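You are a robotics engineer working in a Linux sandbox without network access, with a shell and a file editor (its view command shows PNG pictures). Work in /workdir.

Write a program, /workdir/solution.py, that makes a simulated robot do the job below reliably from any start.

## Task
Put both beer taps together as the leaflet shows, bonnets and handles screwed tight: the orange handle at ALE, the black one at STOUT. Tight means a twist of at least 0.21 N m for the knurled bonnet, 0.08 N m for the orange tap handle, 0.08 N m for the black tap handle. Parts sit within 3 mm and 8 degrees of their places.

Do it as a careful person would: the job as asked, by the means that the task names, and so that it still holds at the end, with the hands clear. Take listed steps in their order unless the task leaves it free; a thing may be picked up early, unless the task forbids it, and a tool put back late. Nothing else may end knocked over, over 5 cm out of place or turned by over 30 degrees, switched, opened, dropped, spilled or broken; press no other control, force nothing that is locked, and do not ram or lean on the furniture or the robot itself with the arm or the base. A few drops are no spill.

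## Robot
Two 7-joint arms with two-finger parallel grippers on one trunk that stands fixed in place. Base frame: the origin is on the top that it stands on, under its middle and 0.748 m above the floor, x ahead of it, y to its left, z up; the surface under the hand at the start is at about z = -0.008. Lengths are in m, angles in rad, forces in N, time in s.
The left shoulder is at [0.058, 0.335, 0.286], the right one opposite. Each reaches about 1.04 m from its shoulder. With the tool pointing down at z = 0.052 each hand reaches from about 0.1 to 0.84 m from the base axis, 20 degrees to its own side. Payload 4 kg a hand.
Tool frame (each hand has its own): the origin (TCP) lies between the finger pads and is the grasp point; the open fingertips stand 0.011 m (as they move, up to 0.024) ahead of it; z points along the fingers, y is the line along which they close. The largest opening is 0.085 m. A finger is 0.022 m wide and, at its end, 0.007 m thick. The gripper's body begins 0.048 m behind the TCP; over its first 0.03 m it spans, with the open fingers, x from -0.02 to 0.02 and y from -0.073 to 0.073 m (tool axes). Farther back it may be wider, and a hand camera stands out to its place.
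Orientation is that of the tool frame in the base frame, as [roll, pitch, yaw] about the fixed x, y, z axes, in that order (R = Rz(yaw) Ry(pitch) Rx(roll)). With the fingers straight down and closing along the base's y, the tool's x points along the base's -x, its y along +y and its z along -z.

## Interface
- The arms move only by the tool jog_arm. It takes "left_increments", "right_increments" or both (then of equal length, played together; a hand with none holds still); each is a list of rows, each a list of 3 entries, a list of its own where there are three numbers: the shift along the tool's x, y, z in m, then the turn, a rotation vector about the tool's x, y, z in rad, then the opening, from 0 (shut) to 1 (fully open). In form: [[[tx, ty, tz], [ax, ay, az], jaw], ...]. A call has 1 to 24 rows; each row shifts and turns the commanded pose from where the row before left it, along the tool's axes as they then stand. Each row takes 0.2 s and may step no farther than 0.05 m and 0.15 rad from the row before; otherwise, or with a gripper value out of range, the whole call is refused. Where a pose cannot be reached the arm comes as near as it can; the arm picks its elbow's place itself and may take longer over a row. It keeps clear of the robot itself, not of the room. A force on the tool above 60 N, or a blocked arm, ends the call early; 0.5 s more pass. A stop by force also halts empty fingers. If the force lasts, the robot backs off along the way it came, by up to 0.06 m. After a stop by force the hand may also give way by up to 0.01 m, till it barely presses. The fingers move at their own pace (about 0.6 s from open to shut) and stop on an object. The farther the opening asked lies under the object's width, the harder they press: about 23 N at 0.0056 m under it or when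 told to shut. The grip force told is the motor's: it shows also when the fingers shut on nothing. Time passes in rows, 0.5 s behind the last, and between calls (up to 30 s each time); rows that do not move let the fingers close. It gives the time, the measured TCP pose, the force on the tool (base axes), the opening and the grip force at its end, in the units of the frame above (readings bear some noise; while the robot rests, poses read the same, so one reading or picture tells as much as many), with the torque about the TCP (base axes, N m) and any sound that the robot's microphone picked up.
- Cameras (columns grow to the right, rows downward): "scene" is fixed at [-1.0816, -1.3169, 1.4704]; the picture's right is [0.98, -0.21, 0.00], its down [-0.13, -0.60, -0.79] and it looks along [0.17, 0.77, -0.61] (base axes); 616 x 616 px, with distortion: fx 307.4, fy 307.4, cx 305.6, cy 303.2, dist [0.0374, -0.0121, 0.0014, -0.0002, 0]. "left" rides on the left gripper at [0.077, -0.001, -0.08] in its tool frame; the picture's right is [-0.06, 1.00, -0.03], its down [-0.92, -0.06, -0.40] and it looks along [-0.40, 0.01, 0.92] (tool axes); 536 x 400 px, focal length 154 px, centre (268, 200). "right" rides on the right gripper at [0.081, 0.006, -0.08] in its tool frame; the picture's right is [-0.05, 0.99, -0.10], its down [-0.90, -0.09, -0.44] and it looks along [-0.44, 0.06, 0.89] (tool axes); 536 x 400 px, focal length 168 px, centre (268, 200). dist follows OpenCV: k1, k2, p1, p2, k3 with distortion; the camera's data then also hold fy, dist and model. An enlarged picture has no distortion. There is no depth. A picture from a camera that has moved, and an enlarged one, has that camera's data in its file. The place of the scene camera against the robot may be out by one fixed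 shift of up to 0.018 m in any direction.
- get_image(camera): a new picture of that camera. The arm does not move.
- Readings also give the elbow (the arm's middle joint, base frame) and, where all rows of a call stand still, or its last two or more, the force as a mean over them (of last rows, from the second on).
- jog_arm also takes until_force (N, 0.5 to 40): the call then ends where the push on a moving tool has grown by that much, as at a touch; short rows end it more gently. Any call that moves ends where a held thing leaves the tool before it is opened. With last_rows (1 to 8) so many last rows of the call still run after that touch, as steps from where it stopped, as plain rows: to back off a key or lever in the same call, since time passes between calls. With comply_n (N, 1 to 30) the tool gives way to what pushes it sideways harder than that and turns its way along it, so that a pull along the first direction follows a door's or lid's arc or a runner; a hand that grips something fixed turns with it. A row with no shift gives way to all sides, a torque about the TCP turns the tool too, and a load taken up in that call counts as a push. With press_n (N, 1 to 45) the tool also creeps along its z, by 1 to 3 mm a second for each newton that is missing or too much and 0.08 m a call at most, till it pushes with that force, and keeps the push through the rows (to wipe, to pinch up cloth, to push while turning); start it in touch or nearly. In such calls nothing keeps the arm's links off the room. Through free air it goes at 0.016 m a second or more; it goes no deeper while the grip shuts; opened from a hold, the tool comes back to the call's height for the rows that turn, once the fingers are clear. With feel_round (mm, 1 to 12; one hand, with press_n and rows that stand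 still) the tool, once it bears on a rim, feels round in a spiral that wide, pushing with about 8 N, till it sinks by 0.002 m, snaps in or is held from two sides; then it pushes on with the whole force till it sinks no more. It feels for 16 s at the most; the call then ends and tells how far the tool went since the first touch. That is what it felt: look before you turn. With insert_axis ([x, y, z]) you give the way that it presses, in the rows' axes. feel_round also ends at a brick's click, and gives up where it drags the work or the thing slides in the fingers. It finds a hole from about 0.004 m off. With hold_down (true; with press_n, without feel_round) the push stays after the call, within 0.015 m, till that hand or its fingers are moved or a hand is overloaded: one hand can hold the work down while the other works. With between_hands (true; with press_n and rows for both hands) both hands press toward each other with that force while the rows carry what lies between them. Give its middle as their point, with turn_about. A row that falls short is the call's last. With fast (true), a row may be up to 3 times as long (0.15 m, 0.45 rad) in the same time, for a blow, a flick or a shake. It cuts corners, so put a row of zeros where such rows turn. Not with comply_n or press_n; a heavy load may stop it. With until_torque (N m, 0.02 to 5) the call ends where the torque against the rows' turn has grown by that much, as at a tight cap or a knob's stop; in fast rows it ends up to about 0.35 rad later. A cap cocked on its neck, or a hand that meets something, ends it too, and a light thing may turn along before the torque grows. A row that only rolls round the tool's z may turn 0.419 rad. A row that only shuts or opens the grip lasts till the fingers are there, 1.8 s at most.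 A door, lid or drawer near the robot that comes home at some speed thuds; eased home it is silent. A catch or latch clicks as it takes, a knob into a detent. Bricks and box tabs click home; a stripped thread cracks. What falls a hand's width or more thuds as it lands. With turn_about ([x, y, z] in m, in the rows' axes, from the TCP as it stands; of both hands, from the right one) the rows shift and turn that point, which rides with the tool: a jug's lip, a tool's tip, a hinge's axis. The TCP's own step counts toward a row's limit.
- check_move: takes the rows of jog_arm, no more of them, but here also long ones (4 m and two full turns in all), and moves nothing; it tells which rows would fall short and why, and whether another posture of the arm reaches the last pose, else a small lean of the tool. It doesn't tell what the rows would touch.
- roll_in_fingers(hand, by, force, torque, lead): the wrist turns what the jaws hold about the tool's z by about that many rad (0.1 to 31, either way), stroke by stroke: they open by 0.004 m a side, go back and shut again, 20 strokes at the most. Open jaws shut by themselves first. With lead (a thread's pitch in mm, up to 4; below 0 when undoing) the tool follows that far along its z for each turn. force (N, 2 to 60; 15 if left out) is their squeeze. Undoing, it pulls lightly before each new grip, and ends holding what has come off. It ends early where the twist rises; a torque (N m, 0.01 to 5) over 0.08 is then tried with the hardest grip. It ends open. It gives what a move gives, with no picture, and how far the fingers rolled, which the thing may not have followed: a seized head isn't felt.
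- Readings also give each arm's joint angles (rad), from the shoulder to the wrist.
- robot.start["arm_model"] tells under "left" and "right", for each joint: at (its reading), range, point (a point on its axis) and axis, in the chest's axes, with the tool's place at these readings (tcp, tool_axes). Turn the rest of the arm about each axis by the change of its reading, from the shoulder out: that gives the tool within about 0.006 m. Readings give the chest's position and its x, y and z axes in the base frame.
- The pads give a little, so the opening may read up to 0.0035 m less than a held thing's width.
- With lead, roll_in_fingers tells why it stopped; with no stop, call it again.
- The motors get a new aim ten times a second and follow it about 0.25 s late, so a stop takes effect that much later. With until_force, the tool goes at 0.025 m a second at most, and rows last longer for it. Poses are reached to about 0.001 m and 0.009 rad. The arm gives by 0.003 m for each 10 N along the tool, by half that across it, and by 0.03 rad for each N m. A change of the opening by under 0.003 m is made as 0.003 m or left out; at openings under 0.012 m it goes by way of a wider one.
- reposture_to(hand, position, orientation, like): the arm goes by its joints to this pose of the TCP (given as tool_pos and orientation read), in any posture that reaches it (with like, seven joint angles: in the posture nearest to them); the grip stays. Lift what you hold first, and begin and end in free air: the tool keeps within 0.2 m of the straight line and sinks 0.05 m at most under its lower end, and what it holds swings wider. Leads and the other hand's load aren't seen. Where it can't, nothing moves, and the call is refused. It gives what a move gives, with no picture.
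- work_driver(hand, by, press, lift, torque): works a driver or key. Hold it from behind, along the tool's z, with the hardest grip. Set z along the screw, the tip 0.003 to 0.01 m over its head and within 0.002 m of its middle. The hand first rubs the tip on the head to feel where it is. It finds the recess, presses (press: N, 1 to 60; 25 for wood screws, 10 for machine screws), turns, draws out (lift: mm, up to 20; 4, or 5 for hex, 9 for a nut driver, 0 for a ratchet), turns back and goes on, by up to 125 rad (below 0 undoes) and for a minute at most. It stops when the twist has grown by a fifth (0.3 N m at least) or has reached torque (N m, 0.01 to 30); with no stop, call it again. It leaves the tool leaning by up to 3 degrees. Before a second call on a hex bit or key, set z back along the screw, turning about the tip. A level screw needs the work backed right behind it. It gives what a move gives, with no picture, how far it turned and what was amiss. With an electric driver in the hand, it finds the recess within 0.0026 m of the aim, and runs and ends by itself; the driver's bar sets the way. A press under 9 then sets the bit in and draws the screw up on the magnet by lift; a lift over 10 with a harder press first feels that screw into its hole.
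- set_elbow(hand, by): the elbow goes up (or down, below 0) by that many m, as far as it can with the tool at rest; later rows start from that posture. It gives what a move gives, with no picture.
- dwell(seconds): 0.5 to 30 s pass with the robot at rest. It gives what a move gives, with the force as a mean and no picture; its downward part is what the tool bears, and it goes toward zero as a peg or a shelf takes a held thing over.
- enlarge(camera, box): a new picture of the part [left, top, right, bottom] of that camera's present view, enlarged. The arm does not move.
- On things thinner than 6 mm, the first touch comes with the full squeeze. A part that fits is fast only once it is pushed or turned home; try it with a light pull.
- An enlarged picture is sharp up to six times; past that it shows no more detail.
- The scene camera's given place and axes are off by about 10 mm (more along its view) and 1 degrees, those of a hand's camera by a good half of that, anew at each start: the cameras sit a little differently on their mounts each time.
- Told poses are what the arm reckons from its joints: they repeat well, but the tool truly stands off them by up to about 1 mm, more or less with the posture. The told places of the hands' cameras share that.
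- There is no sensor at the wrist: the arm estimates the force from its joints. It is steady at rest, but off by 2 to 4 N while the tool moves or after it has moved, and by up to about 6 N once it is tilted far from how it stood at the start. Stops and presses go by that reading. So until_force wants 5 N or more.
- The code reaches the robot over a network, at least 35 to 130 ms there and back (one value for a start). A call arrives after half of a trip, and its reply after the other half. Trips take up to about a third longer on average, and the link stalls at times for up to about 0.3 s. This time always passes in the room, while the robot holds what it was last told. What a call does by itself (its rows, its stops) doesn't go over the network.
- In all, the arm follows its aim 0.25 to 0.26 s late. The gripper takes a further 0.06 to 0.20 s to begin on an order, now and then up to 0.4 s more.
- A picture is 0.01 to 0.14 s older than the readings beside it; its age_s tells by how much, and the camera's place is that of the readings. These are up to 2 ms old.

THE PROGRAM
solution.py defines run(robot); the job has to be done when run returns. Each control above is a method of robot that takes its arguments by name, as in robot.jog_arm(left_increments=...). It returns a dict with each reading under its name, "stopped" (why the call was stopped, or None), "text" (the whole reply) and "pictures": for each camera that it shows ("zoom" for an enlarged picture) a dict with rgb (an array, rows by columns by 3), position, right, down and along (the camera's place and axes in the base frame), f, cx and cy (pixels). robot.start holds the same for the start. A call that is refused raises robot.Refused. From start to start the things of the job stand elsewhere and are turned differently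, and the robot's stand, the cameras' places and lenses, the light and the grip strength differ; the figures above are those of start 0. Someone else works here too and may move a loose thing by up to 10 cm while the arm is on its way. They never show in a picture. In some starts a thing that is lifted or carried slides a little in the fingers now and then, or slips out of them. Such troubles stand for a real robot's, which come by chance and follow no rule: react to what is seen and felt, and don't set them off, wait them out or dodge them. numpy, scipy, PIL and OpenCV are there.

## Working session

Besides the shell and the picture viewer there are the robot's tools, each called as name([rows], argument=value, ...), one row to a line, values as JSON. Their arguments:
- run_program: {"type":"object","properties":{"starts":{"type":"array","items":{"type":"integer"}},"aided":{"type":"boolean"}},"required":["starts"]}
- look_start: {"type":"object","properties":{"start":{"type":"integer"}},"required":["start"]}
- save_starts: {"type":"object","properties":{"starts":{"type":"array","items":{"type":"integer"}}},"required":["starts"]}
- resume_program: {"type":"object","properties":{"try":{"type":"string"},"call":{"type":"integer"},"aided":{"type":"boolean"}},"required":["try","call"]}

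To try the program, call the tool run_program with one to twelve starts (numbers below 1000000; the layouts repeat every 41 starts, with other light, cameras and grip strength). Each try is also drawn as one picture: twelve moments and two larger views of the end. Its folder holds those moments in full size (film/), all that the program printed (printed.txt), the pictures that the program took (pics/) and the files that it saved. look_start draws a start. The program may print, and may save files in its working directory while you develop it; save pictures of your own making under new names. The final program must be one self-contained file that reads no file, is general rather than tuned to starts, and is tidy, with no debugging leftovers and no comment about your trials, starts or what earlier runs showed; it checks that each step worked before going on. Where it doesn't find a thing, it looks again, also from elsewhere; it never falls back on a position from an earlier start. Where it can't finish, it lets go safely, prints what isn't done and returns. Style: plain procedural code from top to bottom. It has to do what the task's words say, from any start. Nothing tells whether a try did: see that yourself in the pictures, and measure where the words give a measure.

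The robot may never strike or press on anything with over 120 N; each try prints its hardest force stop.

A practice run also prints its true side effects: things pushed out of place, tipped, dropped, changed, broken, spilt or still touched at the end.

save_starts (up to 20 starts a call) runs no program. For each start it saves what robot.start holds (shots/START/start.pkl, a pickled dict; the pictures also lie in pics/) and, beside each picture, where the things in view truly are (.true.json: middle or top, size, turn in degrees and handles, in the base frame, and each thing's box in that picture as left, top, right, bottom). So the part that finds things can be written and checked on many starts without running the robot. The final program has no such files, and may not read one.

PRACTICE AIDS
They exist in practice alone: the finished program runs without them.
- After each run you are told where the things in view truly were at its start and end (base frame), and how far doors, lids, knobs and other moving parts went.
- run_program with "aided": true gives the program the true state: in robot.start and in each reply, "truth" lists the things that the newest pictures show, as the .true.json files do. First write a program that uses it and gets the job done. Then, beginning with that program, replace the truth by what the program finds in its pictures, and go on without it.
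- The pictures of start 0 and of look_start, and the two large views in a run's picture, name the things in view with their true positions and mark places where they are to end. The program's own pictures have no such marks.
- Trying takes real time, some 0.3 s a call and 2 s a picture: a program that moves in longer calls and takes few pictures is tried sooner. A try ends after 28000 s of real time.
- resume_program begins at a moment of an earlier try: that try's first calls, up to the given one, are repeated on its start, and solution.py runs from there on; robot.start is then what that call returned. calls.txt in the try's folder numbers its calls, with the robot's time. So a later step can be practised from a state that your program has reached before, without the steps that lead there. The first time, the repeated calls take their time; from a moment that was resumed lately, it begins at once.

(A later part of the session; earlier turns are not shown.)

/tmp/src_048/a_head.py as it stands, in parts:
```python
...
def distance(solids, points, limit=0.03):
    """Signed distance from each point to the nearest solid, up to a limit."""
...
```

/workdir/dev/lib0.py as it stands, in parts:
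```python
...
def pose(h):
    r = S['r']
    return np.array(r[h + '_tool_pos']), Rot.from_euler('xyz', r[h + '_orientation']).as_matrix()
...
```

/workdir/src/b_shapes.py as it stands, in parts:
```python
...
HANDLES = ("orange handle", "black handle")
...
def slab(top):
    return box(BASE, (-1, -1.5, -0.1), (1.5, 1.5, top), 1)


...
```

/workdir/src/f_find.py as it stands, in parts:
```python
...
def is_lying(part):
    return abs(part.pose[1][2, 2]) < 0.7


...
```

```bash
cd /workdir && cat src/f_find.py src/g_scene.py
```

```text
# ---------------------------------------------------------------- searching

PLAN = 768
LEAST_SCORE = {"lever": 0.45, "washer": 0.55, "bonnet": 0.45, "collar": 0.55,
               "orange handle": 0.42, "black handle": 0.42}


def plan_of(views, solids):
    """The edges in views from one eye, laid on the table at 1 mm a cell.

    Each cell holds its edge's doubled direction as a complex number no longer than 1.
    """
    eye = eye_of(views[0])[0]
    ticks = (np.arange(PLAN) - (PLAN - 1) / 2) * MM
    points = eye * [1, 1, 0] + ticks[None, :, None] * X + ticks[:, None, None] * Y
    field, shows = np.zeros((PLAN, PLAN), np.complex64), np.zeros((PLAN, PLAN), np.float32)
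    for view in views:
        pixels = project(view, points)
        image, inside = sample(view.image, pixels), in_picture(view, pixels, 1)
        slope = cv2.Sobel(image, -1, 1, 0, scale=0.125) + 1j * cv2.Sobel(image, -1, 0, 1, scale=0.125)
        slope = np.sum(slope[inside] ** 2, axis=1)
        field[inside], shows[inside] = slope / (np.abs(slope) + (3 * view.grain) ** 2), 1
    probes = points[3::6, 3::6].reshape(-1, 3)
    free = ~hidden(solids + views[0].blockers, eye, probes + 0.02 / eye[2] * (eye - probes))
    shows *= np.kron(free.reshape(PLAN // 6, -1), np.ones((6, 6)))
    return Record(eye=eye, field=field, shows=shows)


def from_above(thing):
    """Points and tangents of the edges that a thing shows from far above, in base axes."""
    eye = thing.pose[1].T @ [1, 2, 2000]
    curves = [outline(thing.kind, eye)]
    if thing.kind == "bonnet" and is_lying(thing):
        curves.append(knurl(eye))
    elif thing.kind in HANDLES and not is_lying(thing):
        curves = [circle(13.5, 40)]
    return [part @ thing.pose[1].T for part in joined(curves)]


def face_height(thing):
    return thing.pose[0][2] + np.median(from_above(thing)[0][:, 2]) * thing.size


def agreement(plans, thing, headings, cell):
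    """For each cell of each plan: how well both halves of an outline suit it, and at what heading."""
    cells = PLAN // cell
    fields = fft2([plan.field.reshape(cells, cell, cells, cell).mean(axis=(1, 3)) for plan in plans])
    waves = np.fft.fftfreq(cells).astype(np.float32)
    fields *= np.exp(-8 * (waves ** 2 + waves[:, None] ** 2))
    height = np.mean([plan.eye[2] for plan in plans])
    points, tangents = (part @ [1, 1j, 0] for part in from_above(thing))
    points *= thing.size * height / (height - face_height(thing) - 5 * MM) / MM / cell
    best, best_heading = np.zeros((2, *fields.shape), np.float32)
    for heading in headings:
        spots, stamps = points * np.exp(1j * heading), np.zeros((2, cells, cells), np.complex64)
        np.add.at(stamps, tuple(np.rint([points.real > 0, spots.imag, spots.real]).astype(int)),
                  -2 * (tangents * np.exp(1j * heading)) ** 2 / len(points))
        score = np.minimum(*(ifft2(fields * np.conj(half)).real for half in fft2(stamps)))
        best_heading[score > best] = heading
        best = np.maximum(best, score)
    return np.stack([best, best_heading, [plan.shows[::cell, ::cell] for plan in plans]], axis=-1)


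def matches(plans, thing, headings, lifts, cell, count):
    """The poses, lifted and turned, in which a thing's outline suits all the plans best."""
    eyes = np.array([plan.eye[:2] for plan in plans])
    corner, step = eyes.min(axis=0) - 0.36, cell * MM
    shape = tuple(int(n) for n in (np.ptp(eyes, axis=0) + 0.72) / step)
    maps = agreement(plans, thing, headings, cell)
    best = np.zeros((3, *shape[::-1]), np.float32)
    for lift in lifts:
        total, seen, top, heading = np.zeros((4, *shape[::-1]), np.float32)
        for plan, one in zip(plans, maps):
            grown = plan.eye[2] / (plan.eye[2] - face_height(thing) - lift)
            start = (corner - plan.eye[:2]) * grown / step + (len(one) - 1) / 2
            score, turned, shows = cv2.split(cv2.warpAffine(
                one, np.column_stack([grown * np.eye(2), start]), shape, flags=cv2.WARP_INVERSE_MAP))
            score *= shows
            heading, top = np.where(score > top, turned, heading), np.maximum(score, top)
            total, seen = total + score, seen + shows
        total /= seen + 0.5
        best = np.where(total > best[0], [total, heading, np.full_like(total, lift)], best)
    rows, columns = np.nonzero((best[0] > 0.05) & (best[0] == cv2.dilate(best[0], np.ones((15, 15)))))
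    found = []
    for k in np.argsort(-best[0, rows, columns])[:count]:
        score, heading, lift = best[:, rows[k], columns[k]]
        place = np.array([*(corner + step * np.array([columns[k], rows[k]])), thing.pose[0][2] + lift])
        found.append(placed(thing, (place, turn(heading * Z) @ thing.pose[1])))
    return found


def warmth(thing, marks, views, solids):
    """How much more red than blue a thing shows at some marks, glints aside."""
    points, found = thing.pose[0] + marks @ thing.pose[1].T * thing.size, [0.0]
    for view in views:
        pixels = project(view, points)
        red, green, blue = sample(view.rgb, pixels[None])[0].T + 1.0
        shows = in_picture(view, pixels) & ~hidden(solids + view.blockers, eye_of(view)[0], points)
        found += list(((red - blue) / (red + blue))[shows & (green < 235)])
    return np.median(found)


def colours_suit(job, part, views):
    """Whether a part shows brass, orange, or neither, where it should."""
    def warm(radius, heights, aside=0.0):
        marks = np.vstack([circle(radius, z, 8)[0] for z in heights])
        return warmth(part, marks + aside * np.cross(part.pose[1][2], Z), views, scenery(job))

    if part.kind in HANDLES:
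        orange = warm(5, range(-25, 40, 8)) > 0.48
        return orange == (part.kind == "orange handle") and warm(5, (-46, -42)) > 0.42
    if part.kind == "lever":
        stem = warm(2, range(-12, 28, 5))
        return stem > 0.5 and all(stem > warm(1, (0, 10, 20), aside) + 0.1 for aside in (11, -11) if is_lying(part))
    brass = warm(7, [HALF_HEIGHT[part.kind] * part.pose[1][2, 2]]) > 0.3
    return part.kind == "bonnet" or brass == (part.kind == "collar")


def is_lying(part):
    return abs(part.pose[1][2, 2]) < 0.7


def overturned(part):
    """A bonnet the other way up, which looks much the same; nothing for other parts."""
    return [placed(part, (part.pose[0], part.pose[1] @ turn(np.pi * X)))] * (part.kind == "bonnet")


def variants(part):
    """Other readings of the same edges: leaning, higher or lower, rolled or end for end."""
    place, axes = part.pose
    if is_lying(part):
        changes = [(lift, tilt, 0) for lift in (-0.007, 0, 0.008) for tilt in (0, -0.25, 0.25) if lift or tilt]
        if part.kind == "lever":
            changes += [(0, 0, 0.8), (0, 0, 1.6), (0, 0, 2.4), (0, np.pi, 0), (-0.007, np.pi, 0)]
        poses = [(place + lift * Z, turn(tilt * np.cross(Z, axes[:, 2])) @ axes @ turn(spin * Z))
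                 for lift, tilt, spin in changes]
    else:
        foot = HALF_HEIGHT[part.kind] * part.size * Z
        leans = turn((0.25 if part.kind in RINGS else 0.1) * np.array([X, -X, Y, -Y]))
        poses = [(place - foot + lean @ foot, lean @ axes) for lean in leans]
    return [placed(part, pose) for pose in poses] + overturned(part)


def sits_on(tap, part):
    offset = part.pose[0] - tap.pose[0]
    return length(offset[:2]) < 0.008 and offset[2] > -0.004


def has_room(job, part, solids):
    """Whether a part could lie there without sinking into something."""
    middles, radius = spine(part)
    if part.kind == job.wanted and any(sits_on(tap, part) and part.kind not in tap.parts for tap in job.taps):
        return True
    if part.kind in BOARD_SEAT and not is_lying(part):
        return distance(solids, part.pose[0]) > -0.008
    return distance(solids + [slab(job.table)], middles).min() > 0.5 * radius - 2.5 * MM


def fit_part(job, part, views):
    """The part fitted where it lies. Its score is 0 if it hardly shows or has no room there."""
    def fitted(guess):
        found = fit(guess, views, reach, freedom, solids)
        found.score *= found.seen > 0.8 and has_room(job, found, solids)
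        return found

    solids = scenery(job, part)
    reach = max(3, is_lying(part) * HALF_HEIGHT[part.kind] / 5.8) * MM
    freedom = [0.006, 0.006, 0.006, 0.2, 0.2, 0.2 * is_lying(part), 0]
    best = fitted(part)
    for least in (0, 0.25):
        if least <= best.score < 0.55:
            best = best_of([best] + [fitted(guess) for guess in variants(best if least else part)
                                     if has_room(job, guess, solids)])
    return best_of([best] + [fitted(guess) for guess in overturned(best)])


def resting_poses(job, kind):
    """The ways in which a kind of part can rest on the table, each with the headings to try."""
    half, radius = HALF_HEIGHT[kind], RADIUS[kind]
    if kind in HANDLES or kind == "lever":
        ways = [(1.55, 0.9 * radius, np.arange(0, 2 * np.pi, 0.09))]
        ways += [(0, half, np.arange(4) * np.pi / 4)] * (kind in HANDLES)
    else:
        ways = [(tilt, half, [0]) for tilt in ((0, np.pi) if kind == "bonnet" else (0,))]
        ways.append((np.pi / 2, radius, np.arange(0, 2 * np.pi, 0.2)))
    return [(Record(kind=kind, size=job.size, pose=((job.table + height * job.size) * Z, turn(tilt * X))),
             headings) for tilt, height, headings in ways]


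def find_boards(job, plans, views):
    """Puts the drying boards that show on the map, with the levers and washers on them."""
    lying = Record(kind="board", size=job.size, pose=((job.table + BOARD * job.size) * Z, np.eye(3)))
    seats = []
    for guess in matches(plans, lying, np.arange(0, np.pi, 0.05), [0], 3, 4):
        board = fit(guess, views, 0.004, [0.004, 0.004, 0.0005, 0, 0, 0.05, 0], job.fixed)
        if board.score < 0.65 or board.seen < 1 or distance(job.fixed, board.pose[0], 0.05) < 0.04:
            continue
        known = [thing for thing in job.things
                 if thing.kind == "board" and length(thing.pose[0] - board.pose[0]) < 0.115]
        ways = []
        for half in (0, np.pi):
            way = placed(board, (board.pose[0], board.pose[1] @ turn(half * Z)))
            way.seats = [Record(kind=kind, size=job.size,
                                pose=compose(way.pose, (seat * job.size, turn(np.pi / 2 * Z))))
                         for kind, seat in BOARD_SEAT.items()]
            way.score = sum(fit_part(job, seat, views).score for seat in way.seats)
            way.score += sum(0.5 * thing.pose[1][:, 0] @ way.pose[1][:, 0] for thing in known)
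            ways.append(way)
        job.things = [thing for thing in job.things if not among(thing, known)] + [best_of(ways)]
        seats += best_of(ways).seats
    return seats


def loose_parts(job, kinds=SECTION):
    fitted = [part for tap in job.taps for part in tap.parts.values()]
    return [thing for thing in job.things if thing.kind in kinds and not among(thing, fitted)]


def forget(job, gone):
    job.things = [thing for thing in job.things if thing is not gone]


def is_taken(job, part):
    return any(length(thing.pose[0] - part.pose[0]) < 0.008 for thing in job.things if thing.kind in SECTION)


def missing(job, kind):
    return (1 if kind in HANDLES else 2) - sum(thing.kind == kind for thing in job.things)


def add_parts(job, found, share):
    """Puts the best of some fitted parts on the map, if they reach this share of the least score."""
    for part in sorted(found, key=lambda part: -part.score / LEAST_SCORE[part.kind]):
        if (part.score > share * LEAST_SCORE[part.kind] and missing(job, part.kind) > 0
                and not is_taken(job, part) and has_room(job, part, scenery(job))):
            job.things.append(part)


def leaning(lever, views):
    """Poses of a lever that leans in its slot: those that have most brass at the top of the stem."""
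    foot, marks = lever.pose[0] - 0.02 * Z, np.vstack([circle(2, z, 6)[0] for z in range(13, 30, 4)])
    leans = turn(np.vstack([circle(lean, 0, int(40 * lean))[0] for lean in np.arange(0.2, 0.75, 0.1)]))
    levers = [placed(lever, (foot + 0.025 * lean[:, 2], lean @ lever.pose[1])) for lean in leans]
    return sorted(levers, key=lambda lever: -warmth(lever, marks, views, []))[:3]


def proposals(job, kind, seats, plans, views):
    """Sets of poses in which to look for a kind of part, for as long as one is missing."""
    seats = [seat for seat in seats if seat.kind == kind]
    yield seats
    for way in resting_poses(job, kind):
        if missing(job, kind) > 0:
            yield matches(plans, *way, np.arange(0, 0.024, 0.003), 2, 60)
    for seat in seats:
        if kind == "lever" and missing(job, kind) > 0:
            yield leaning(seat, views)


def find_parts(job, stations):
    """Takes parts that have gone off the map, and puts the missing ones on it where they show."""
    plans = [plan_of(views, job.fixed) for views in stations]
    views = sum(stations, [])
    seats = find_boards(job, plans, views)
    for part in loose_parts(job):
        again = fit_part(job, part, views)
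        if again.seen > 1.5 and again.score < LEAST_SCORE[part.kind]:
            forget(job, part)
    found = []
    for kind in (*HANDLES, "lever", "washer", "collar", "bonnet"):
        for guesses in proposals(job, kind, seats, plans, views):
            guesses = [guess for guess in guesses if not is_taken(job, guess)]
            guesses.sort(key=lambda guess: not colours_suit(job, guess, views))
            for some in (guesses[:3], guesses[3:7]):
                fits = [fit_part(job, guess, views) for guess in some if missing(job, kind) > 0]
                found += [part for part in fits if colours_suit(job, part, views)]
                add_parts(job, found, 1)
    if not loose_parts(job, [job.wanted]):
        add_parts(job, [part for part in found if part.kind == job.wanted
                        and all(length(part.pose[0] - place) > 0.012 for place in job.empty_places)], 0.75)


# ---------------------------------------------------------------- getting to know the bench

def find_label(views):
    """The label, if it shows, with its x axis toward the stand's back plate."""
    label = Record(kind="label", size=MM, pose=BASE)
    guesses = matches([plan_of(views, [])], label, np.arange(0, np.pi, 0.04), [0], 3, 6)
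    label = best_of([fit(guess, views, 0.008, [0.01, 0.01, 0, 0, 0, 0.1, 0.06]) for guess in guesses])
    if label.score < 0.66 or label.seen < 0.7:
        return None
    stands = [Record(kind="stand", size=label.size, pose=(label.pose[0], label.pose[1] @ turn(half * Z)))
              for half in (0, np.pi)]
    stand = best_of([fit(stand, views, 0.006, [0.003, 0.003, 0.003, 0, 0, 0.01, 0.01]) for stand in stands])
    return Record(kind="label", size=label.size, pose=(label.pose[0], stand.pose[1]))


def find_leaflet(stand, views):
    """The leaflet: a light sheet that leans somewhere behind the stand."""
    points = outline("leaflet", Z)[0][::5] * MM
    inward = 0.03 * unit(points.mean(axis=0) - points)
    ahead, aside = np.meshgrid(np.arange(0.15, 0.55, 0.0125), np.arange(-0.4, 0.4, 0.02))
    places = stand.pose[0] + (ahead.reshape(-1, 1) * X + aside.reshape(-1, 1) * Y
                              - PLATE * MM * Z) @ stand.pose[1].T
    guesses = []
    for heading in np.arange(-0.6, 0.61, 0.06):
        axes, score = stand.pose[1] @ turn(heading * Z), 0
        for view in views:
            pixels = [project(view, places[:, None] + (points + way) @ axes.T) for way in (inward, -inward)]
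            inner, outer = (sample(view.image, some).min(axis=2) for some in pixels)
            shows = in_picture(view, pixels[0]) & in_picture(view, pixels[1])
            score += np.mean(np.tanh((inner - outer - 1) / 2) * shows, axis=1)
        guesses.append(Record(kind="leaflet", size=MM, pose=(places[score.argmax()], axes), score=score.max()))
    guesses.sort(key=lambda guess: -guess.score)
    return best_of([fit(guess, views, 0.03, [0.02, 0.02, 0, 0, 0, 0.1, 0.06]) for guess in guesses[:4]])


def wall_behind(stand, leaflet):
    """Where the wall may begin: behind both the leaflet and the robot's shoulders."""
    ahead = unit(stand.pose[1][:, 0] + leaflet.pose[1][:, 0])
    begins = max(leaflet.pose[0] @ ahead + 0.09, *(shoulder(hand) @ ahead + 0.12 for hand in HANDS))
    return box((begins * ahead, swing(X, ahead)), (0, -1500, -100), (300, 1500, 1500))


def move_wall_back(job, part):
    """Keeps the wall on the map behind a part that has been seen closely."""
    middle, axes, half, is_round = job.keep_out[1]
    beyond = np.max((spine(part)[0] - middle) @ axes[:, 0]) + half[0] + 0.045
    job.keep_out[1] = middle + max(beyond, 0) * axes[:, 0], axes, half, is_round


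def calibrate_from(lens, label, views, whole):
    """Calibrates a camera from views of the label and one of the open fingers. Gives the label if that works."""
    for step in (0.014, 0):
        rough = [fit_about(label, step, [view], 0.008, [0.01, 0.01, 0.01, 0, 0, 0.05, 0]) for view in views]
        sightings = [sighting(view, fit(guess, [view], 0.002, [0.01, 0.01, 0.01, 0.02, 0.02, 0.1, 0]))
                     for view, guess in zip(views, rough)]
        sightings = [seen for seen in sightings if seen.thing.score > 0.72]
        if len(sightings) < (3 if step else 5):
            return None
        fingers = fit_about(Record(kind="fingers", size=MM, pose=whole.tool), 2 * MM,
                            [whole], 0.003, [0.003, 0.003, 0.003, 0, 0, 0, 0])
        label = calibrate(lens, sightings + [sighting(whole, fingers)] * int(fingers.score > 0.66))
    return label if label.misfit < 1.5 else None


def calibrate_camera(job, arm, label):
    """Looks at the label with the hand turned six ways, to learn how the camera sits."""
    views = []
    for _ in range(3):
        rolls = np.linspace(2.4, -2.4, 6) * np.copysign(1, wrist_roll(job, arm))
        for roll, lean, far in zip(rolls, (0.4, -0.4) * 3, (0.26, 0.38, 0.26) * 2):
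            if go_look(job, arm, label.pose[0], far, 0.4, roll, lean, views[-2:]):
                views.append(snap_at(job, arm, label, 0.03))
        seen = calibrate_from(arm.lens, label, views, snap(job, arm))
        if seen:
            return seen
    return None


def round_stand(job, shift=0.0):
    return [job.stand.pose[0] + job.stand.pose[1] @ [x + shift, y * (1 + 3 * shift) + shift, 0]
            for x in (-0.02, 0.2) for y in (-0.32, 0, 0.32)]


def survey(job, arm, places):
    """Views from over those three of six places that lie on an arm's side."""
    places = sorted(places, key=lambda place: SIDE[arm.hand] * place[1])
    return [snap_around(job, arm, place) for place in places[3:] if go_look(job, arm, place, 0.41, 0)]


def find_stand(job, arm):
    """Looks over the bench from high up till the label shows, and finds the leaflet behind it."""
    wides = list(job.first_views)
    for x, y in ((0.2, 0), (0.4, 0.1), (0.17, 0.17), (0.17, -0.17), (0.42, -0.15), (0.42, 0.35)):
        place = np.array([x, y, 0])
        if go_look(job, arm, place, 0.44, 0, roll=2.2):
            wides.append(snap(job, arm))
            label = find_label(snap_around(job, arm, place))
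            if label:
                return label, find_leaflet(label, wides)
    return None, None


def map_stand(job, labels, leaflet):
    """Puts the stand on the map, midway between the sightings of its label."""
    place, job.size = np.mean([label.pose[0] for label in labels], axis=0), np.mean([label.size for label in labels])
    job.stand = Record(kind="stand", pose=(place, labels[-1].pose[1]), size=job.size)
    job.table = place[2] - PLATE * job.size
    job.fixed = ROBOT_BODY + solids_of(job.stand) + solids_of(leaflet)


def learn_bench(job):
    """Finds the stand, calibrates both hand cameras and puts the parts on the map."""
    job.keep_out = [slab(0.3), box(BASE, (600, -900, 0), (900, 900, 900))]
    for arm in job.arms.values():
        move(job, arm, shifted(arm.aim, max(0.39 - arm.aim[0][2], 0) * Z))
    first = job.arms["left"]
    use(job, first)
    travel(job, first, ready_pose(first))
    reposture(job, first, ready_pose(first))
    label, leaflet = find_stand(job, first)
    if not label:
        return False
    map_stand(job, [label], leaflet)
    job.keep_out = [slab(0.12), wall_behind(label, leaflet)]
    stations, labels = [], []
    for arm in job.arms.values():
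        use(job, arm)
        label = calibrate_camera(job, arm, label)
        if not label:
            return False
        labels.append(label)
        map_stand(job, labels, leaflet)
        stations += survey(job, arm, round_stand(job))
    job.keep_out[0] = slab(job.table)
    job.keep_out += solids_of(placed(leaflet, compose(leaflet.pose, (0.012 * (Z - X), BASE[1]))))
    ale, stout = sorted(NECKS, key=lambda neck: -warmth(
        label, rectangle(-10, 10, -35, 35, 0)[0] + neck[1] * Y, sum(stations, []), []))
    job.taps = [Record(name=name, handle=handle, parts={}, jammed=False, kind="neck", size=job.size,
                       pose=compose(job.stand.pose, (neck * job.size, BASE[1])))
                for name, handle, neck in zip(("ALE", "STOUT"), HANDLES, (ale, stout))]
    find_parts(job, stations)
    return True


def look_near(job, arm, place):
    """Brings the map up to date around a place."""
    place = place * [1, 1, 0] + job.table * Z
    stations = []
    for _ in range(3):
        if go_look(job, arm, place, 0.34, 0.35, after=[views[0] for views in stations]):
            stations.append(snap_around(job, arm, place))
    if stations:
        find_parts(job, stations)


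def look_everywhere(job, attempt):
    """Looks round the stand, round the arms' columns or farther out: from other stations at each attempt."""
    round_columns = [np.array([x, side * y, job.table])
                     for x, y in ((0.06, 0.16), (0.08, 0.5), (0.35, 0.48)) for side in (1, -1)]
    far_out = [job.stand.pose[0] + job.stand.pose[1] @ [x, side * y, 0]
               for x, y in ((0.12, 0.54), (0.33, 0.42), (0.3, 0.22)) for side in (1, -1)]
    places = (round_stand(job, 0.05), round_columns, far_out, round_stand(job, -0.05))[attempt % 4]
    stations = []
    for arm in sorted(job.arms.values(), key=lambda arm: arm.parked):
        use(job, arm)
        stations += survey(job, arm, places)
    if stations:
        find_parts(job, stations)
```

```bash
cd /workdir && cat src/b_shapes.py && cat dev/off.py && cat /tmp/q13.py; ls runs/050_start207; ls runs | tail -12
```

```text
# ---------------------------------------------------------------- shapes, in mm

# Cross sections (radius, height) of the turned parts, about their middles, as fitted.
HANDLE = [(0.1, 52.5), (6.2, 52.5), (12.9, 43.2), (13.3, 41.5), (13.1, 30.0), (8.6, -24.0),
          (9.5, -35.2), (9.4, -35.22), (9.4, -52.5), (4.1, -52.5)]
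SECTION = {
    "lever": [(0.1, 30.0), (3.9, 30.0), (3.9, -6.0), (6.8, -11.5), (0.1, -18.3)],
    "washer": [(4.45, -2.5), (4.45, 2.5), (9.87, 2.5), (9.87, -2.5)],
    "bonnet": [(4.85, 8.5), (14.2, 8.5), (14.75, 6.2), (14.75, -8.5), (11.05, -8.5)],
    "collar": [(4.45, -5.0), (4.45, 5.0), (9.07, 5.0), (9.07, -5.0)],
    "orange handle": HANDLE,
    "black handle": HANDLE,
}
HALF_HEIGHT = {kind: max(z for _, z in section) for kind, section in SECTION.items()}
RADIUS = {kind: max(r for r, _ in section) for kind, section in SECTION.items()}
HANDLES = ("orange handle", "black handle")
RINGS = ("washer", "bonnet", "collar")

# The stand's axes: origin in the middle of its label, x toward the back plate.
PLATE = 5.0
NECKS = np.array([(67.3, 58.0, 84.7), (67.3, -58.0, 84.7)])

# A drying board's axes: origin in the middle of its top, x along its length.
BOARD = 18.0
BOARD_SEAT = {"lever": np.array([-45.0, 30.0, 18.6]), "washer": np.array([-55.0, -30.0, 10.0])}

# The edges that a finger's pad shows to its own camera when the hand is wide open, in tool axes.
PAD_EDGES = [((11.5, 43.8, -26), (11.5, 43.8, 6)), ((11.5, 49.1, -26), (11.5, 49.1, -2)),
             ((11.5, 43.8, -27), (11.5, 49.1, -27)), ((11.5, 42, 7.1), (11.5, 48.7, 7.1)),
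             ((-5.5, 42.6, 10.6), (6.5, 42.6, 10.6)), ((-10, 42.6, -25), (-10, 42.6, 6))]

BASE = np.zeros(3), np.eye(3)
LEVER_CORE = [rod(BASE, (0, 0, -8), (0, 0, 28.8), 3.7, 1), box(BASE, (-5.6, -1.8, -29.8), (5.6, 1.8, -12), 1)]
ROBOT_BODY = [rod(BASE, (0, 0, -20), (0, 0, 55), 51), box(BASE, (-120, -35, 40), (72, 35, 80)),
              rod(BASE, (0, 0, 60), (-150, 0, 720), 32), box(BASE, (-180, -70, 720), (-30, 70, 880)),
              *(rod(BASE, (60, y, 0), (60, y, 160), 48) for y in (330, -330)),
              *(rod(BASE, (60, y, 160), (60, y, 345), 56) for y in (330, -330)),
              *(box(BASE, (10, y - 50, -20), (110, y + 50, 0)) for y in (330, -330))]


def rectangle(x0, x1, y0, y1, z, step=3.0):
    """Points and tangents along a level rectangle's sides, short of the corners."""
    corners = np.array([(x0, y0, z), (x1, y0, z), (x1, y1, z), (x0, y1, z)], float)
    return joined([line(a, b, step, 4.0) for a, b in zip(corners, np.roll(corners, -1, axis=0))])


def line(a, b, step, inset=0.0):
    a, b = np.array(a, float), np.array(b, float)
    along = np.linspace(inset, length(b - a) - inset, max(int(length(b - a) / step), 2))
    return a + along[:, None] * unit(b - a), np.tile(unit(b - a), (len(along), 1))


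def circle(radius, height, count=48):
    around = np.arange(count) * 2 * np.pi / count
    cos, sin = np.cos(around)[:, None], np.sin(around)[:, None]
    return radius * (cos * X + sin * Y) + height * Z, cos * Y - sin * X


def joined(curves):
    return tuple(np.vstack(column) for column in zip(*curves))


def turned_outline(section, eye):
    """The rims and flanks of a turned part that show from the eye."""
    corners = np.array(section)
    sides = np.roll(corners, -1, axis=0) - corners
    normals = unit(sides[:, ::-1] * [-1, 1])
    step = max(1.0, np.ptp(corners[:, 1]) / 55)
    away, bearing = np.hypot(eye[0], eye[1]) + 1e-6, np.arctan2(eye[1], eye[0])
    curves = []
    for k, (radius, height) in enumerate(corners):
        faces = [n for n in (normals[k - 1], normals[k]) if n[0] > -0.5]
        if normals[k - 1] @ normals[k] < 0.85 and radius > 1:
            points, tangents = circle(radius, height, max(int(5 * radius / step), 28))
            outward = (points[:, :2] @ eye[:2]) / radius - radius
            shows = np.any([n[0] * outward + n[1] * (eye[2] - height) > 0 for n in faces], axis=0)
            curves.append((points[shows], tangents[shows]))
        if normals[k, 0] > 0.3:
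            cos = (radius - normals[k, 1] / normals[k, 0] * (eye[2] - height)) / away
            count = round(length(sides[k]) / step * away / length(eye))
            if abs(cos) < 0.97 and count:
                flank = corners[k] + (np.arange(count)[:, None] + 0.5) / count * sides[k]
                for around in (bearing - np.arccos(cos), bearing + np.arccos(cos)):
                    plane = np.array([(np.cos(around), np.sin(around), 0), Z])
                    curves.append((flank @ plane, np.tile(unit(sides[k]) @ plane, (count, 1))))
    return joined(curves)


def lever_outline(eye):
    """What shows of a lever's top face, stem, ball and flat tang."""
    middle, side = -11.5 * Z, 3.9 * unit(np.cross(Z, eye))
    rim, tangents = (part @ swing(Z, unit(eye - middle)).T for part in circle(6.8, 0, 32))
    tang = np.array([(5.8, 2, -30), (-5.8, 2, -30), (-5.8, -2, -30), (5.8, -2, -30)])
    points, tangents = joined([
        circle(3, 30, 28), (middle + rim, tangents),
        *(line(way * side - 5 * Z, way * side + 28 * Z, 1.6 / max(np.sin(angle(eye, Z)), 0.1)) for way in (1, -1)),
        *(line(a, b, 1.1, 0.7) for a, b in zip(tang, np.roll(tang, 1, axis=0))),
        *(line(a, a + 9 * Z, 1.6, 0.7) for a in tang)])
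    sight = unit(points - eye)
    behind_ball = (length(np.cross(sight, middle - eye)) < 6.6) & (length(points - eye) > length(middle - eye))
    shows = ~behind_ball & ~hidden(LEVER_CORE, eye, points)
    return points[shows], tangents[shows]


def bonnet_outline(eye):
    """A bonnet's outside, and what shows of its bore through its open end."""
    points, tangents = circle(4.85, 4.8, 36)
    at_rim = points + (eye - points) * (-8.5 - 4.8) / min(eye[2] - 4.8, -1e-6)
    shows = length(at_rim[:, :2]) < 10.6
    return joined([turned_outline(SECTION["bonnet"], eye), (points[shows], tangents[shows])])


def handle_outline(eye):
    """A handle's rims and flanks, and the far side of its head where that stands out."""
    points, tangents = circle(13.1, 42.4, 36)
    outward = points[:, :2] @ eye[:2] / 13.1 - 13.1
    shows = (outward < 0) & (outward + 0.72 * (eye[2] - 42.4) > 0)
    return joined([turned_outline(HANDLE, eye), (points[shows], tangents[shows])])


def knurl(eye):
    """The ribs on the side of a bonnet that faces an eye."""
    ribs = turn(np.linspace(-1, 1, 11)[:, None] * Z) @ unit(eye * [1, 1, 0]) * RADIUS["bonnet"]
    return joined([line(rib - 6.5 * Z, rib + 4 * Z, 2) for rib in ribs])


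def outline(kind, eye):
    """Points and tangents of the edges that a thing shows to an eye, in its own axes."""
    if kind == "label":
        return joined([rectangle(-12.5, 12.5, y, y + 75.8, 0, 2) for y in (-96, 20.2)])
    if kind == "stand":
        return joined([rectangle(-17, 137, -108.5, 108.5, 0), rectangle(118.5, 127.5, -100, 100, 88)])
    if kind == "board":
        return rectangle(-85, 85, -60, 60, 0)
    if kind == "leaflet":
        corners = [(-98, -213, 0), (-98, 213, 0), (57, 213, 268), (57, -213, 268)]
        return joined([line(a, b, 10, 8) for a, b in zip(corners, np.roll(corners, -1, axis=0))])
    if kind == "fingers":
        return joined([line(*np.multiply(ends, (1, side, 1)), 1, 0.8) for ends in PAD_EDGES for side in (1, -1)])
    if kind == "neck":
        return joined([circle(9.75, 0), circle(7.12, 0)])
    if kind == "lever":
        return lever_outline(eye)
    if kind == "bonnet":
        return bonnet_outline(eye)
    if kind in HANDLES:
        return handle_outline(eye)
    return turned_outline(SECTION[kind], eye)


def solids_of(thing):
    """The room that a thing takes up."""
    boxes, rods = [], []
    if thing.kind == "leaflet":
        sheet = compose(thing.pose, (-98 * thing.size * X, turn(0.524 * Y)))
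        return [box(sheet, (-1, -215, 0), (50, 215, 311), thing.size),
                box(thing.pose, (-30, -215, 0), (98, 215, 115), thing.size)]
    if thing.kind == "stand":
        boxes = [((-17, -108.5, -PLATE), (137, 108.5, 0)), ((118.5, -100, 0), (127.5, 100, 88))]
        for x, y, z in NECKS:
            rods += [((44, y, 62), (118, y, 62), 13), ((97, y, 62), (118, y, 62), 18),
                     ((110, y, 62), (118, y, 62), 22), ((x, y, 62), (x, y, z), 10),
                     ((54, y, 52), (35, y, 35), 6), ((35, y, 38), (34, y, 12), 6)]
    elif thing.kind == "board":
        boxes = [((-85, -60, -BOARD), (85, 60, 0))]
        rods = [((40, 30, 0), (40, 30, 12), 3.6), ((-55, -30, 0), (-55, -30, 7.4), 7)]
    elif thing.kind == "lever":
        boxes = [((-6, -2, -30), (6, 2, -15))]
        rods = [((0, 0, -6), (0, 0, 30), 4), ((0, 0, -15), (0, 0, -7), 6.6)]
    elif thing.kind in HANDLES:
        rods = [((0, 0, -52.5), (0, 0, -12), 9.3), ((0, 0, -12), (0, 0, 15), 11.2),
                ((0, 0, 15), (0, 0, 51), 13.3)]
    else:
        half = HALF_HEIGHT[thing.kind]
        rods = [((0, 0, -half), (0, 0, half), RADIUS[thing.kind])]
    return ([box(thing.pose, *corners, thing.size) for corners in boxes]
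            + [rod(thing.pose, *ends, thing.size) for ends in rods])


def slab(top):
    return box(BASE, (-1, -1.5, -0.1), (1.5, 1.5, top), 1)


def spine(part):
    """Points along a part's axis, and the radius of the balls about them that fill it."""
    radius = min(RADIUS[part.kind], HALF_HEIGHT[part.kind]) * part.size
    reach = HALF_HEIGHT[part.kind] * part.size - radius
    return part.pose[0] + np.linspace(-reach, reach, 7)[:, None] * part.pose[1][:, 2], radius


def fingertip(gap):
    """How far the fingertips stand ahead of the TCP."""
    return np.interp(gap, [0, 0.017, 0.034, 0.043, 0.06, 0.085],
                     [0.024, 0.0242, 0.0231, 0.0221, 0.0191, 0.0112])


def finger_boxes(gap):
    face, tip = gap / 2 / MM, fingertip(gap) / MM
    one = [((-11, face, tip - 38), (11, face + 7, tip)),
           ((-9, face + 7, tip - 38), (9, face + 14, tip - 7)),
           ((-16, face, tip - 55), (16, face + 20, tip - 38)),
           ((-20, face, -48), (20, face + 20, tip - 55))]
    return [np.array(corners) * [1, side, 1] for corners in one for side in (1, -1)]


def finger_links(gap):
    """The ends of rods, 14 mm thick, that fill the fingers' outer links."""
    face, tip = gap / 2 / MM, fingertip(gap) / MM
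    knuckle = 8, min(55.5 + face / 3.7, 63), -63.5 - face / 1.8
    return [np.array([end, knuckle]) * [x, y, 1] for end in ((8, face + 26, tip - 51), (8, 31, -83))
            for x, y in product((1, -1), repeat=2)]


HAND_BOXES = [((-20, -43, -92), (20, 43, -48)), ((-56, -20, -116), (-30, 20, -74)),
              ((37, -22, -122), (108, 22, -68)), ((35, -48, -162), (78, 48, -132))]


def finger_solids(pose, gap):
    return ([box(pose, *corners) for corners in finger_boxes(gap)]
            + [rod(pose, *ends, 7) for ends in finger_links(gap)])


def hand_solids(pose, gap):
    return (finger_solids(pose, gap) + [box(pose, *corners) for corners in HAND_BOXES]
            + [rod(pose, (0, 0, -92), (0, 0, -350), 45)])


@lru_cache(64)
def hand_balls(gap):
    """Balls (x, y, z, radius), in m and tool axes, along the hand's edges."""
    balls = [np.linspace([*a, 7], [*b, 7], 6) for a, b in finger_links(gap)]
    for k, corners in enumerate(finger_boxes(gap) + HAND_BOXES):
        step, radius = (5.6, 0) if k < 4 else (12, 1) if k < 8 else (15, 2) if k < 10 else (20, 4)
        ticks = [np.linspace(a, b, int(abs(b - a) / step) + 2) for a, b in zip(*corners)]
        grid = np.stack(np.meshgrid(*ticks), axis=-1).reshape(-1, 3)
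        on_face = np.isclose(grid, corners[0]) | np.isclose(grid, corners[1])
        grid = grid[(on_face.sum(axis=1) > 1) | np.isclose(grid[:, 2], corners[1][2])]
        balls.append(np.column_stack([grid, np.full(len(grid), radius)]))
    return np.vstack(balls) * MM


import glob,pickle,time,sys,os,json
for f in sorted(glob.glob('/workdir/src/*.py')): exec(compile(open(f).read(),f,'exec'))
np.set_printoptions(precision=4,suppress=True,linewidth=170)
def load(run):
    d=pickle.load(open(f'{run}/data.pkl','rb'))
    files=[f for f in sorted(glob.glob(f'{run}/pics/*.png')) if '/000_' not in f]
    assert len(files)==len(d['pics'])
    lens={};views=[]
    for f,c in zip(files,d['pics']):
        c['rgb']=cv2.imread(f)[...,::-1].copy();h=c['hand']
        if h not in lens:
            t=compose(invert((c['p'],c['R'])),(c['position'],np.column_stack([c[k] for k in('right','down','along')])))
            lens[h]=Record(told=t,pose=t)
        v=make_view(c,lens[h],[]);v.tag=c['tag'];v.hand=h;views.append(v)
    return d,lens,views
def draw(view,things,half=None,out=260,solids=[],dots=True):
    P=[]
    for t in things:
        e=edges_near(view,t,0.001,solids)
        if e: P.append(np.c_[e.pixels,pull(e,0.25*MM)[1]])
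    if not P: return None
    P=np.vstack(P);c=(P[:,:2].min(0)+P[:,:2].max(0))/2
    half=half or np.ptp(P[:,:2],axis=0).max()*0.65+6
    k=out/2/half
    im=cv2.warpAffine(view.rgb[...,::-1],np.array([[k,0,out/2-k*c[0]],[0,k,out/2-k*c[1]]]),(out,out),flags=cv2.INTER_CUBIC)
    im=(255*(im/255.)**0.7).astype(np.uint8)
    if dots:
      for u,v,w in P:
        x,y=int(round(out/2+k*(u-c[0]))),int(round(out/2+k*(v-c[1])))
        if 0<=x<out-1 and 0<=y<out-1: im[y:y+2,x:x+2]=(255,255,0) if w>0.25 else (255,0,255)
    return im
def mosaic(ims,cols,name='v.png'):
    ims=[i for i in ims if i is not None]
    while len(ims)%cols: ims.append(0*ims[0])
    cv2.imwrite('/workdir/'+name,np.vstack([np.hstack(ims[i:i+cols]) for i in range(0,len(ims),cols)]))
def calib_all(d,lens,views):
    L,a=d['label'];out={}
    for h in HANDS:
        V=[v for v in views if v.hand==h and v.tag=='calib']
        t=Record(kind='label',pose=(L,turn(Z*a)),size=MM)
        for it in range(2):
            S=[]
            for v in V:
                u=fit(t,[v],0.012 if it==0 else 0.003,[.01,.01,.01,0,0,.1,0])
                u=fit(u,[v],0.002,[.01,.01,.01,0.02,0.02,.1,0]);S.append((v,u))
            t=calibrate(lens[h],S)
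        out[h]=t
    return out
def plane(v,o,ex,ey,x0,x1,y0,y1,res,grid=5):
    "picture of the plane o+x*ex+y*ey (mm), y up"
    xs=np.arange(x0,x1,res);ys=np.arange(y1,y0,-res)
    P=o+(xs[None,:,None]*ex+ys[:,None,None]*ey)*MM
    im=cv2.remap(v.rgb[...,::-1],project(v,P).astype(np.float32),None,cv2.INTER_CUBIC)
    im=(255*(im/255.)**0.6).astype(np.uint8)
    if grid:
      for x in range(int(np.ceil(x0/grid))*grid,int(x1),grid):
        for y in range(int(np.ceil(y0/grid))*grid,int(y1),grid):
            p=(int(round((x-x0)/res)),int(round((y1-y)/res)))
            cv2.circle(im,p,1,(255,255,0),-1)
            if x-grid<x0 and y%(2*grid)==0: cv2.putText(im,str(y),p,0,.35,(255,255,0))
            if y-grid<y0 and x%(2*grid)==0: cv2.putText(im,str(x),p,0,.35,(255,255,0))
    return im
def rundir(n):
    n=str(n)
    return glob.glob(f'/workdir/runs/{n}' if '_' in n else f'/workdir/runs/{int(n):03d}_*')[0]
class Views:
    def __init__(s,n):
        s.d=rundir(n);s.V=pickle.load(open(s.d+'/views.pkl','rb'))
        s.files=sorted([f for f in glob.glob(s.d+'/pics/*.png') if '/000_' not in f],key=lambda f:int(os.path.basename(f).split('_')[0]))[-len(s.V):]
        s.calls=[v['call'] for v in s.V]
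    def __len__(s): return len(s.V)
    def __getitem__(s,i):
        d=s.V[i];rgb=cv2.imread(s.files[i])[...,::-1].copy();eye=compose(d['tool'],d['lens'].told)
        v=make_view(dict(rgb=rgb,f=d['f'],cx=d['centre'][0]+.5,cy=d['centre'][1]+.5,position=eye[0],right=eye[1][:,0],down=eye[1][:,1],along=eye[1][:,2]),d['lens'],d['blockers'])
        v.call=d['call'];v.truth=d.get('truth');return v
    def at(s,c): return s[s.calls.index(c)]
def state(n,c=None):
    fs=glob.glob(rundir(n)+'/state*.pkl')
    f=max(fs,key=lambda f:int(f.split('state')[-1][:-4])) if c is None else rundir(n)+f'/state{c}.pkl'
    return pickle.load(open(f,'rb'))
def show(t):
    a = t.pose[1]
    return '%s p %s z %s yaw %.1f size %.3f score %.2f seen %.1f' % (t.kind, (t.pose[0] * 1000).round(1), a[:, 2].round(3), np.degrees(np.arctan2(a[1, 0], a[0, 0])), t.size * 1000, getattr(t, 'score', 0), getattr(t, 'seen', 0))
def truth(s):
    T={}
    for f in glob.glob(f'/workdir/shots/{s}/pics/*.true.json'):
        j=json.load(open(f));j=j if isinstance(j,list) else j.get('things',j)
        for t in j: T[(t['name'],tuple(t['centre']))]=t
    return list(T.values())
RUNS=[os.path.basename(d) for d in sorted(glob.glob('/workdir/runs/02[23]_*'),key=lambda d:int(d.split('start')[-1]))]
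def dataset(run):
    V=Views(run);job=state(run)
    T={}
    for v in V.V:
        for t in v['truth'] or []: T[t['name'],tuple(t['centre'])]=t
    return V,job,list(T.values())
def recal(V,job):
    out=[]
    for k,arm in enumerate(job.arms.values()):
        lens=[d['lens'] for d in V.V if np.allclose(d['lens'].told[0],arm.lens.told[0])][0]
        mine=[d['call'] for d in V.V if d['lens'] is lens and job.stations[0][-1]<d['call']<job.stations[1+3*k][0]]
        views=[V.at(c) for c in mine];lens.pose=lens.told;seen=job.labels[0]
        for reach in (0.014, 0.014, 0.004):
            rough = [fit(seen, [view], reach, [0.01, 0.01, 0.01, 0, 0, 0.1, 0]) for view in views]
            S = [(view, fit(guess, [view], 0.002, [0.01, 0.01, 0.01, 0.02, 0.02, 0.1, 0])) for view, guess in zip(views, rough)]
            S = [(view, found) for view, found in S if found.score > 0.72]
            seen = calibrate(lens, S)
        seen.n=len(S);out.append(seen)
    return out
def crop(v,p,r,out=160,text=''):
    c=project(v,np.array(p));h=r*v.f/length(eye_of(v)[0]-p);k=out/2/h
    if not in_picture(v,c): return None
    im=cv2.warpAffine(v.rgb[...,::-1],np.array([[k,0,out/2-k*c[0]],[0,k,out/2-k*c[1]]]),(out,out),flags=cv2.INTER_CUBIC)
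    im=(255*(im/255.)**0.7).astype(np.uint8);im[out//2-1:out//2+1,out//2-1:out//2+1]=(255,0,255)
    cv2.putText(im,text or str(v.call),(3,12),0,.45,(0,255,255));return im
def first_survey(r):
    c=min(int(f.split('state')[-1][:-4]) for f in glob.glob(rundir(r)+'/state*.pkl'));job=state(r,c);V=Views(r)
    st=[];idx=[i for i,d in enumerate(V.V) if d['call']<=c]
    for i in idx:
        if st and V.calls[i]==V.calls[st[-1][-1]]+1: st[-1].append(i)
        else: st.append([i])
    job.empty_places=[]
    return job,[[V[i] for i in s] for s in st if len(s)==4]
def st_before(r,c):
    cs=[int(f.split('state')[-1][:-4]) for f in glob.glob(rundir(r)+'/state*.pkl')]
    return state(r,max([x for x in cs if x<c] or cs))
def tri(V,marks,sc=1.0):
    "marks: (call,u,v) in the flipped mosaic tile at scale sc"
    A=np.zeros((3,3));b=np.zeros(3);R=[]
    for c,u,v in marks:
        w=V.at(c);h,wd=w.rgb.shape[:2];px=np.array([wd-1-u/sc*wd/536,h-1-v/sc*h/400]);e,ax=eye_of(w);d=unit(ax@np.r_[(px-w.centre)/w.f,1]);M=np.eye(3)-np.outer(d,d);A+=M;b+=M@e;R.append((M,e))
    p=np.linalg.solve(A,b);return (p*1000).round(1),[round(length(M@(p-e))*1000,1) for M,e in R]
import sys; sys.path.insert(0,'/workdir/dev')
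import off
from qlost import *
B=('black handle',(.32,.113,.065));O=('orange handle',(.326,-.307,.063))
for r,(kind,T) in [('050_start92',B),('050_start133',B),('042_start51',B),('039_start10',B),('050_start81',O),('050_start122',O),('050_start163',O)][int(sys.argv[1])::2]:
    job,st=first_survey(r);st=st[-6:];T=np.array(T);views=sum(st,[]);plans=[plan_of(v,job.fixed) for v in st]
    for p in loose_parts(job,[kind]): forget(job,p)
    f=fit_part(job,Record(kind=kind,size=job.size,pose=(T,np.eye(3))),views)
    out='%s %s %s\n   '%(r,show(f),colours_suit(job,f,views))
    G=matches(plans,*resting_poses(job,kind)[1],np.arange(0,0.024,0.003),2,60)
    ok=[colours_suit(job,g,views) for g in G]
    for k,g in enumerate(G):
        if length((g.pose[0]-T)[:2])<.012: out+=' | rank %d(%d) %s %s s%.2f'%(k,sum(ok[:k]),((g.pose[0]-T)*1000).round(),ok[k],fit_part(job,g,views).score)
    print(out,'suit',sum(ok),flush=True)
calls.txt
film
film.png
log.txt
pics
printed.txt
solution.py
state107.pkl
views.pkl
048_start211
048_start212
048_start213
048_start224
048_start225
048_start40
050_start122
050_start133
050_start163
050_start207
050_start81
050_start92
```

```bash
cd /workdir && cat dev/ed.py && python3 - <<'E'
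import sys; sys.path.insert(0,'dev')
s=open('src/f_find.py').read()
old="""        return distance(solids, part.pose[0]) > -0.008
"""
new="""        return distance(solids, part.pose[0]) > -0.008
    if part.kind in HANDLES and not is_lying(part):
        middles = middles[1:]
"""
assert s.count(old)==1
s=s.replace(old,new)
s=s.replace('''"""Whether a part could lie there without sinking into something."""''','''"""Whether a part could lie there without sinking into anything but a slot or a peg."""''')
open('src/f_find.py','w').write(s)
s=open('src/g_scene.py').read()
assert s.count('slab(0.12)')==1
s=s.replace('slab(0.12)','slab(0.13)')
open('src/g_scene.py','w').write(s)
E
cat src/e_look.py; sed -n 560,640p runs/048_start207/calls.txt | cut -c1-200
```

```text
def sub(f,a,b,n=1):
    f='/workdir/'+f;s=open(f).read(); assert a in s,(f,a); open(f,'w').write(s.replace(a,b,n))
def redef(f,name,text):
    "replace a top-level function"
    import re
    f='/workdir/'+f;s=open(f).read();a=s.index('def %s('%name);m=re.search(r'\n\n\n(?=\S)|\n*\Z',s[a:])
    open(f,'w').write(s[:a]+text.strip('\n')+s[a+m.start():] if text else s[:a]+s[a+m.end():])
# ---------------------------------------------------------------- taking pictures

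def view_of(job, arm, picture):
    pose = tool_pose(job, arm)
    blockers = finger_solids(pose, finger_gap(job, arm) - 1.6 * MM) + [box(pose, *HAND_BOXES[0])]
    return make_view(picture, arm.lens, blockers + arm_solids(job, job.arms[OTHER[arm.hand]]))


def snap(job, arm):
    return view_of(job, arm, job.robot.get_image(camera=arm.hand)["pictures"][arm.hand])


def snap_window(job, arm, middle, share):
    """An enlarged view of this share of the picture's width, about a pixel."""
    half = arm.lens.frame * share / 2
    middle = np.clip(middle, half, arm.lens.frame - half)
    window = [int(round(edge)) for edge in (*(middle - half), *(middle + half))]
    return view_of(job, arm, job.robot.enlarge(camera=arm.hand, box=window)["pictures"]["zoom"])


def whole_view(arm, pose):
    return Record(tool=pose, lens=arm.lens, f=arm.lens.f, centre=arm.lens.frame / 2)


def snap_at(job, arm, thing, margin=0.01):
    """An enlarged view of where a thing is thought to be."""
    view = whole_view(arm, tool_pose(job, arm))
    place, axes = thing.pose
    points = outline(thing.kind, axes.T @ (eye_of(view)[0] - place) / thing.size)[0]
    points = place + points @ axes.T * thing.size
    pixels = project(view, (points[:, None] + margin * np.array([X, -X, Y, -Y])).reshape(-1, 3))
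    share = np.clip((np.ptp(pixels, axis=0) / arm.lens.frame).max(), 1 / 6, 0.9)
    return snap_window(job, arm, (pixels.min(axis=0) + pixels.max(axis=0)) / 2, share)


def snap_around(job, arm, place):
    """Four enlarged views that meet at a place."""
    middle = project(whole_view(arm, tool_pose(job, arm)), place)
    return [snap_window(job, arm, middle + 0.155 * arm.lens.frame * (u, v), 1 / 3)
            for u in (-1, 1) for v in (-1, 1)]


def go_look(job, arm, target, far, steep, roll=None, lean=0.0, after=(), thing=None):
    """Takes a camera to about this far from a target, with a free line of sight.

    It looks about steep rad off the vertical, and from another side than the views after
    which it comes.
    """
    across = unit(np.cross(Z, target - shoulder(arm.hand)))
    sights = np.array([Z] + [turn(bearing * Z) @ turn(slope * Y) @ Z for slope in (0.2, 0.4, 0.6, 0.8)
                             for bearing in np.arange(12) * np.pi / 6])
    turns = np.array([turn(tilt * across) @ turn(yaw * Z) @ DOWN
                      for tilt in (0, -0.4, 0.4, 0.75) for yaw in np.arange(18) * np.pi / 9])
    sight, axes = np.tile(sights, (len(turns), 1)), np.repeat(turns, len(sights), axis=0)
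    ray = np.einsum("ni,nij->nj", -sight, axes)
    usable = (ray[:, 0] > -0.4) & (ray[:, 0] < 0.15) & (np.abs(ray[:, 1]) < 0.45)
    rim, others = target + circle(0.012, 0, 6)[0], scenery(job, thing)
    blocked = np.tile([hidden(others, target + far * s, rim).mean() for s in sights], len(turns))
    solids = obstacles(job, arm)
    for extra in (0, 0.07, 0.16):
        places = target + (far + extra) * sight - axes @ arm.lens.pose[0]
        rolls = posture(arm.hand, places, axes)[0][:, 6]
        cost = 4 * np.abs(angle(sight, Z) - steep) + 12 * blocked
        cost += (12 if lean else 3) * angle(axes[..., 2], -turn(lean * across) @ Z)
        cost += length(places - arm.aim[0])
        cost += 0.3 * np.abs(rolls - wrist_roll(job, arm)) if roll is None else 3 * np.abs(rolls - roll)
        for view in after:
            cost += 8 * np.maximum(0.7 - angle(sight, eye_of(view)[0] - target), 0)
        order = np.flatnonzero(usable & (slack(arm.hand, places, axes) > 0.1))
        order = order[np.argsort(cost[order])][:200]
        order = order[clearance(arm.hand, solids, places[order], axes[order], arm.gap, arm.load) > 0.018]
        if any(travel(job, arm, (places[k], axes[k])) for k in order[:30:6]):
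            return True
    return False


def close_views(job, arm, thing, steep, margin=0.012):
    """Enlarged views of a thing from two sides."""
    views = []
    for _ in range(2):
        if go_look(job, arm, thing.pose[0], 0.21, steep, after=views, thing=thing):
            views.append(snap_at(job, arm, thing, margin))
    return views


560 913.2 s check_move
561 914.8 s check_move
562 914.9 s check_move
563 915.0 s check_move
564 916.7 s check_move
565 916.8 s check_move
566 916.9 s check_move
567 918.7 s check_move
568 918.8 s check_move
569 918.9 s check_move
570 920.3 s check_move
571 920.4 s check_move
572 920.5 s check_move
573 922.5 s check_move
574 924.1 s jog_arm
575 924.1 s enlarge
576 924.3 s check_move
577 926.6 s jog_arm
578 926.7 s enlarge
579 938.4 s check_move
580 938.4 s check_move
581 938.5 s check_move
582 939.9 s check_move
583 940.0 s check_move
584 940.1 s check_move
585 941.1 s check_move
586 941.2 s check_move
587 941.3 s check_move
588 942.7 s check_move
589 942.8 s check_move
590 942.9 s check_move
591 944.8 s check_move
592 944.9 s check_move
593 945.0 s check_move
594 946.7 s check_move
595 946.8 s check_move
596 946.9 s check_move
597 948.2 s check_move
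598 948.3 s check_move
599 948.3 s check_move
600 950.1 s check_move
601 951.7 s jog_arm
602 951.8 s enlarge
603 951.9 s check_move
604 954.3 s jog_arm
605 954.4 s enlarge
606 964.4 s check_move
607 964.6 s check_move
608 964.7 s check_move
609 965.8 s check_move
610 965.9 s check_move
611 966.0 s check_move
612 967.7 s check_move
613 967.8 s check_move
614 967.9 s check_move
615 969.2 s check_move
616 969.3 s check_move
617 969.5 s check_move
618 971.2 s check_move
619 971.3 s check_move
620 971.4 s check_move
621 972.8 s check_move
622 972.9 s check_move
623 973.0 s check_move
624 975.7 s check_move
625 977.2 s jog_arm
626 977.3 s enlarge
627 977.5 s check_move
628 979.8 s jog_arm
629 979.9 s enlarge
630 987.0 s check_move
631 987.1 s check_move
632 987.1 s check_move
633 990.1 s check_move
634 990.2 s check_move
635 990.3 s check_move
636 992.3 s check_move
637 992.4 s check_move
638 992.5 s check_move
639 993.6 s check_move
640 993.7 s check_move
```

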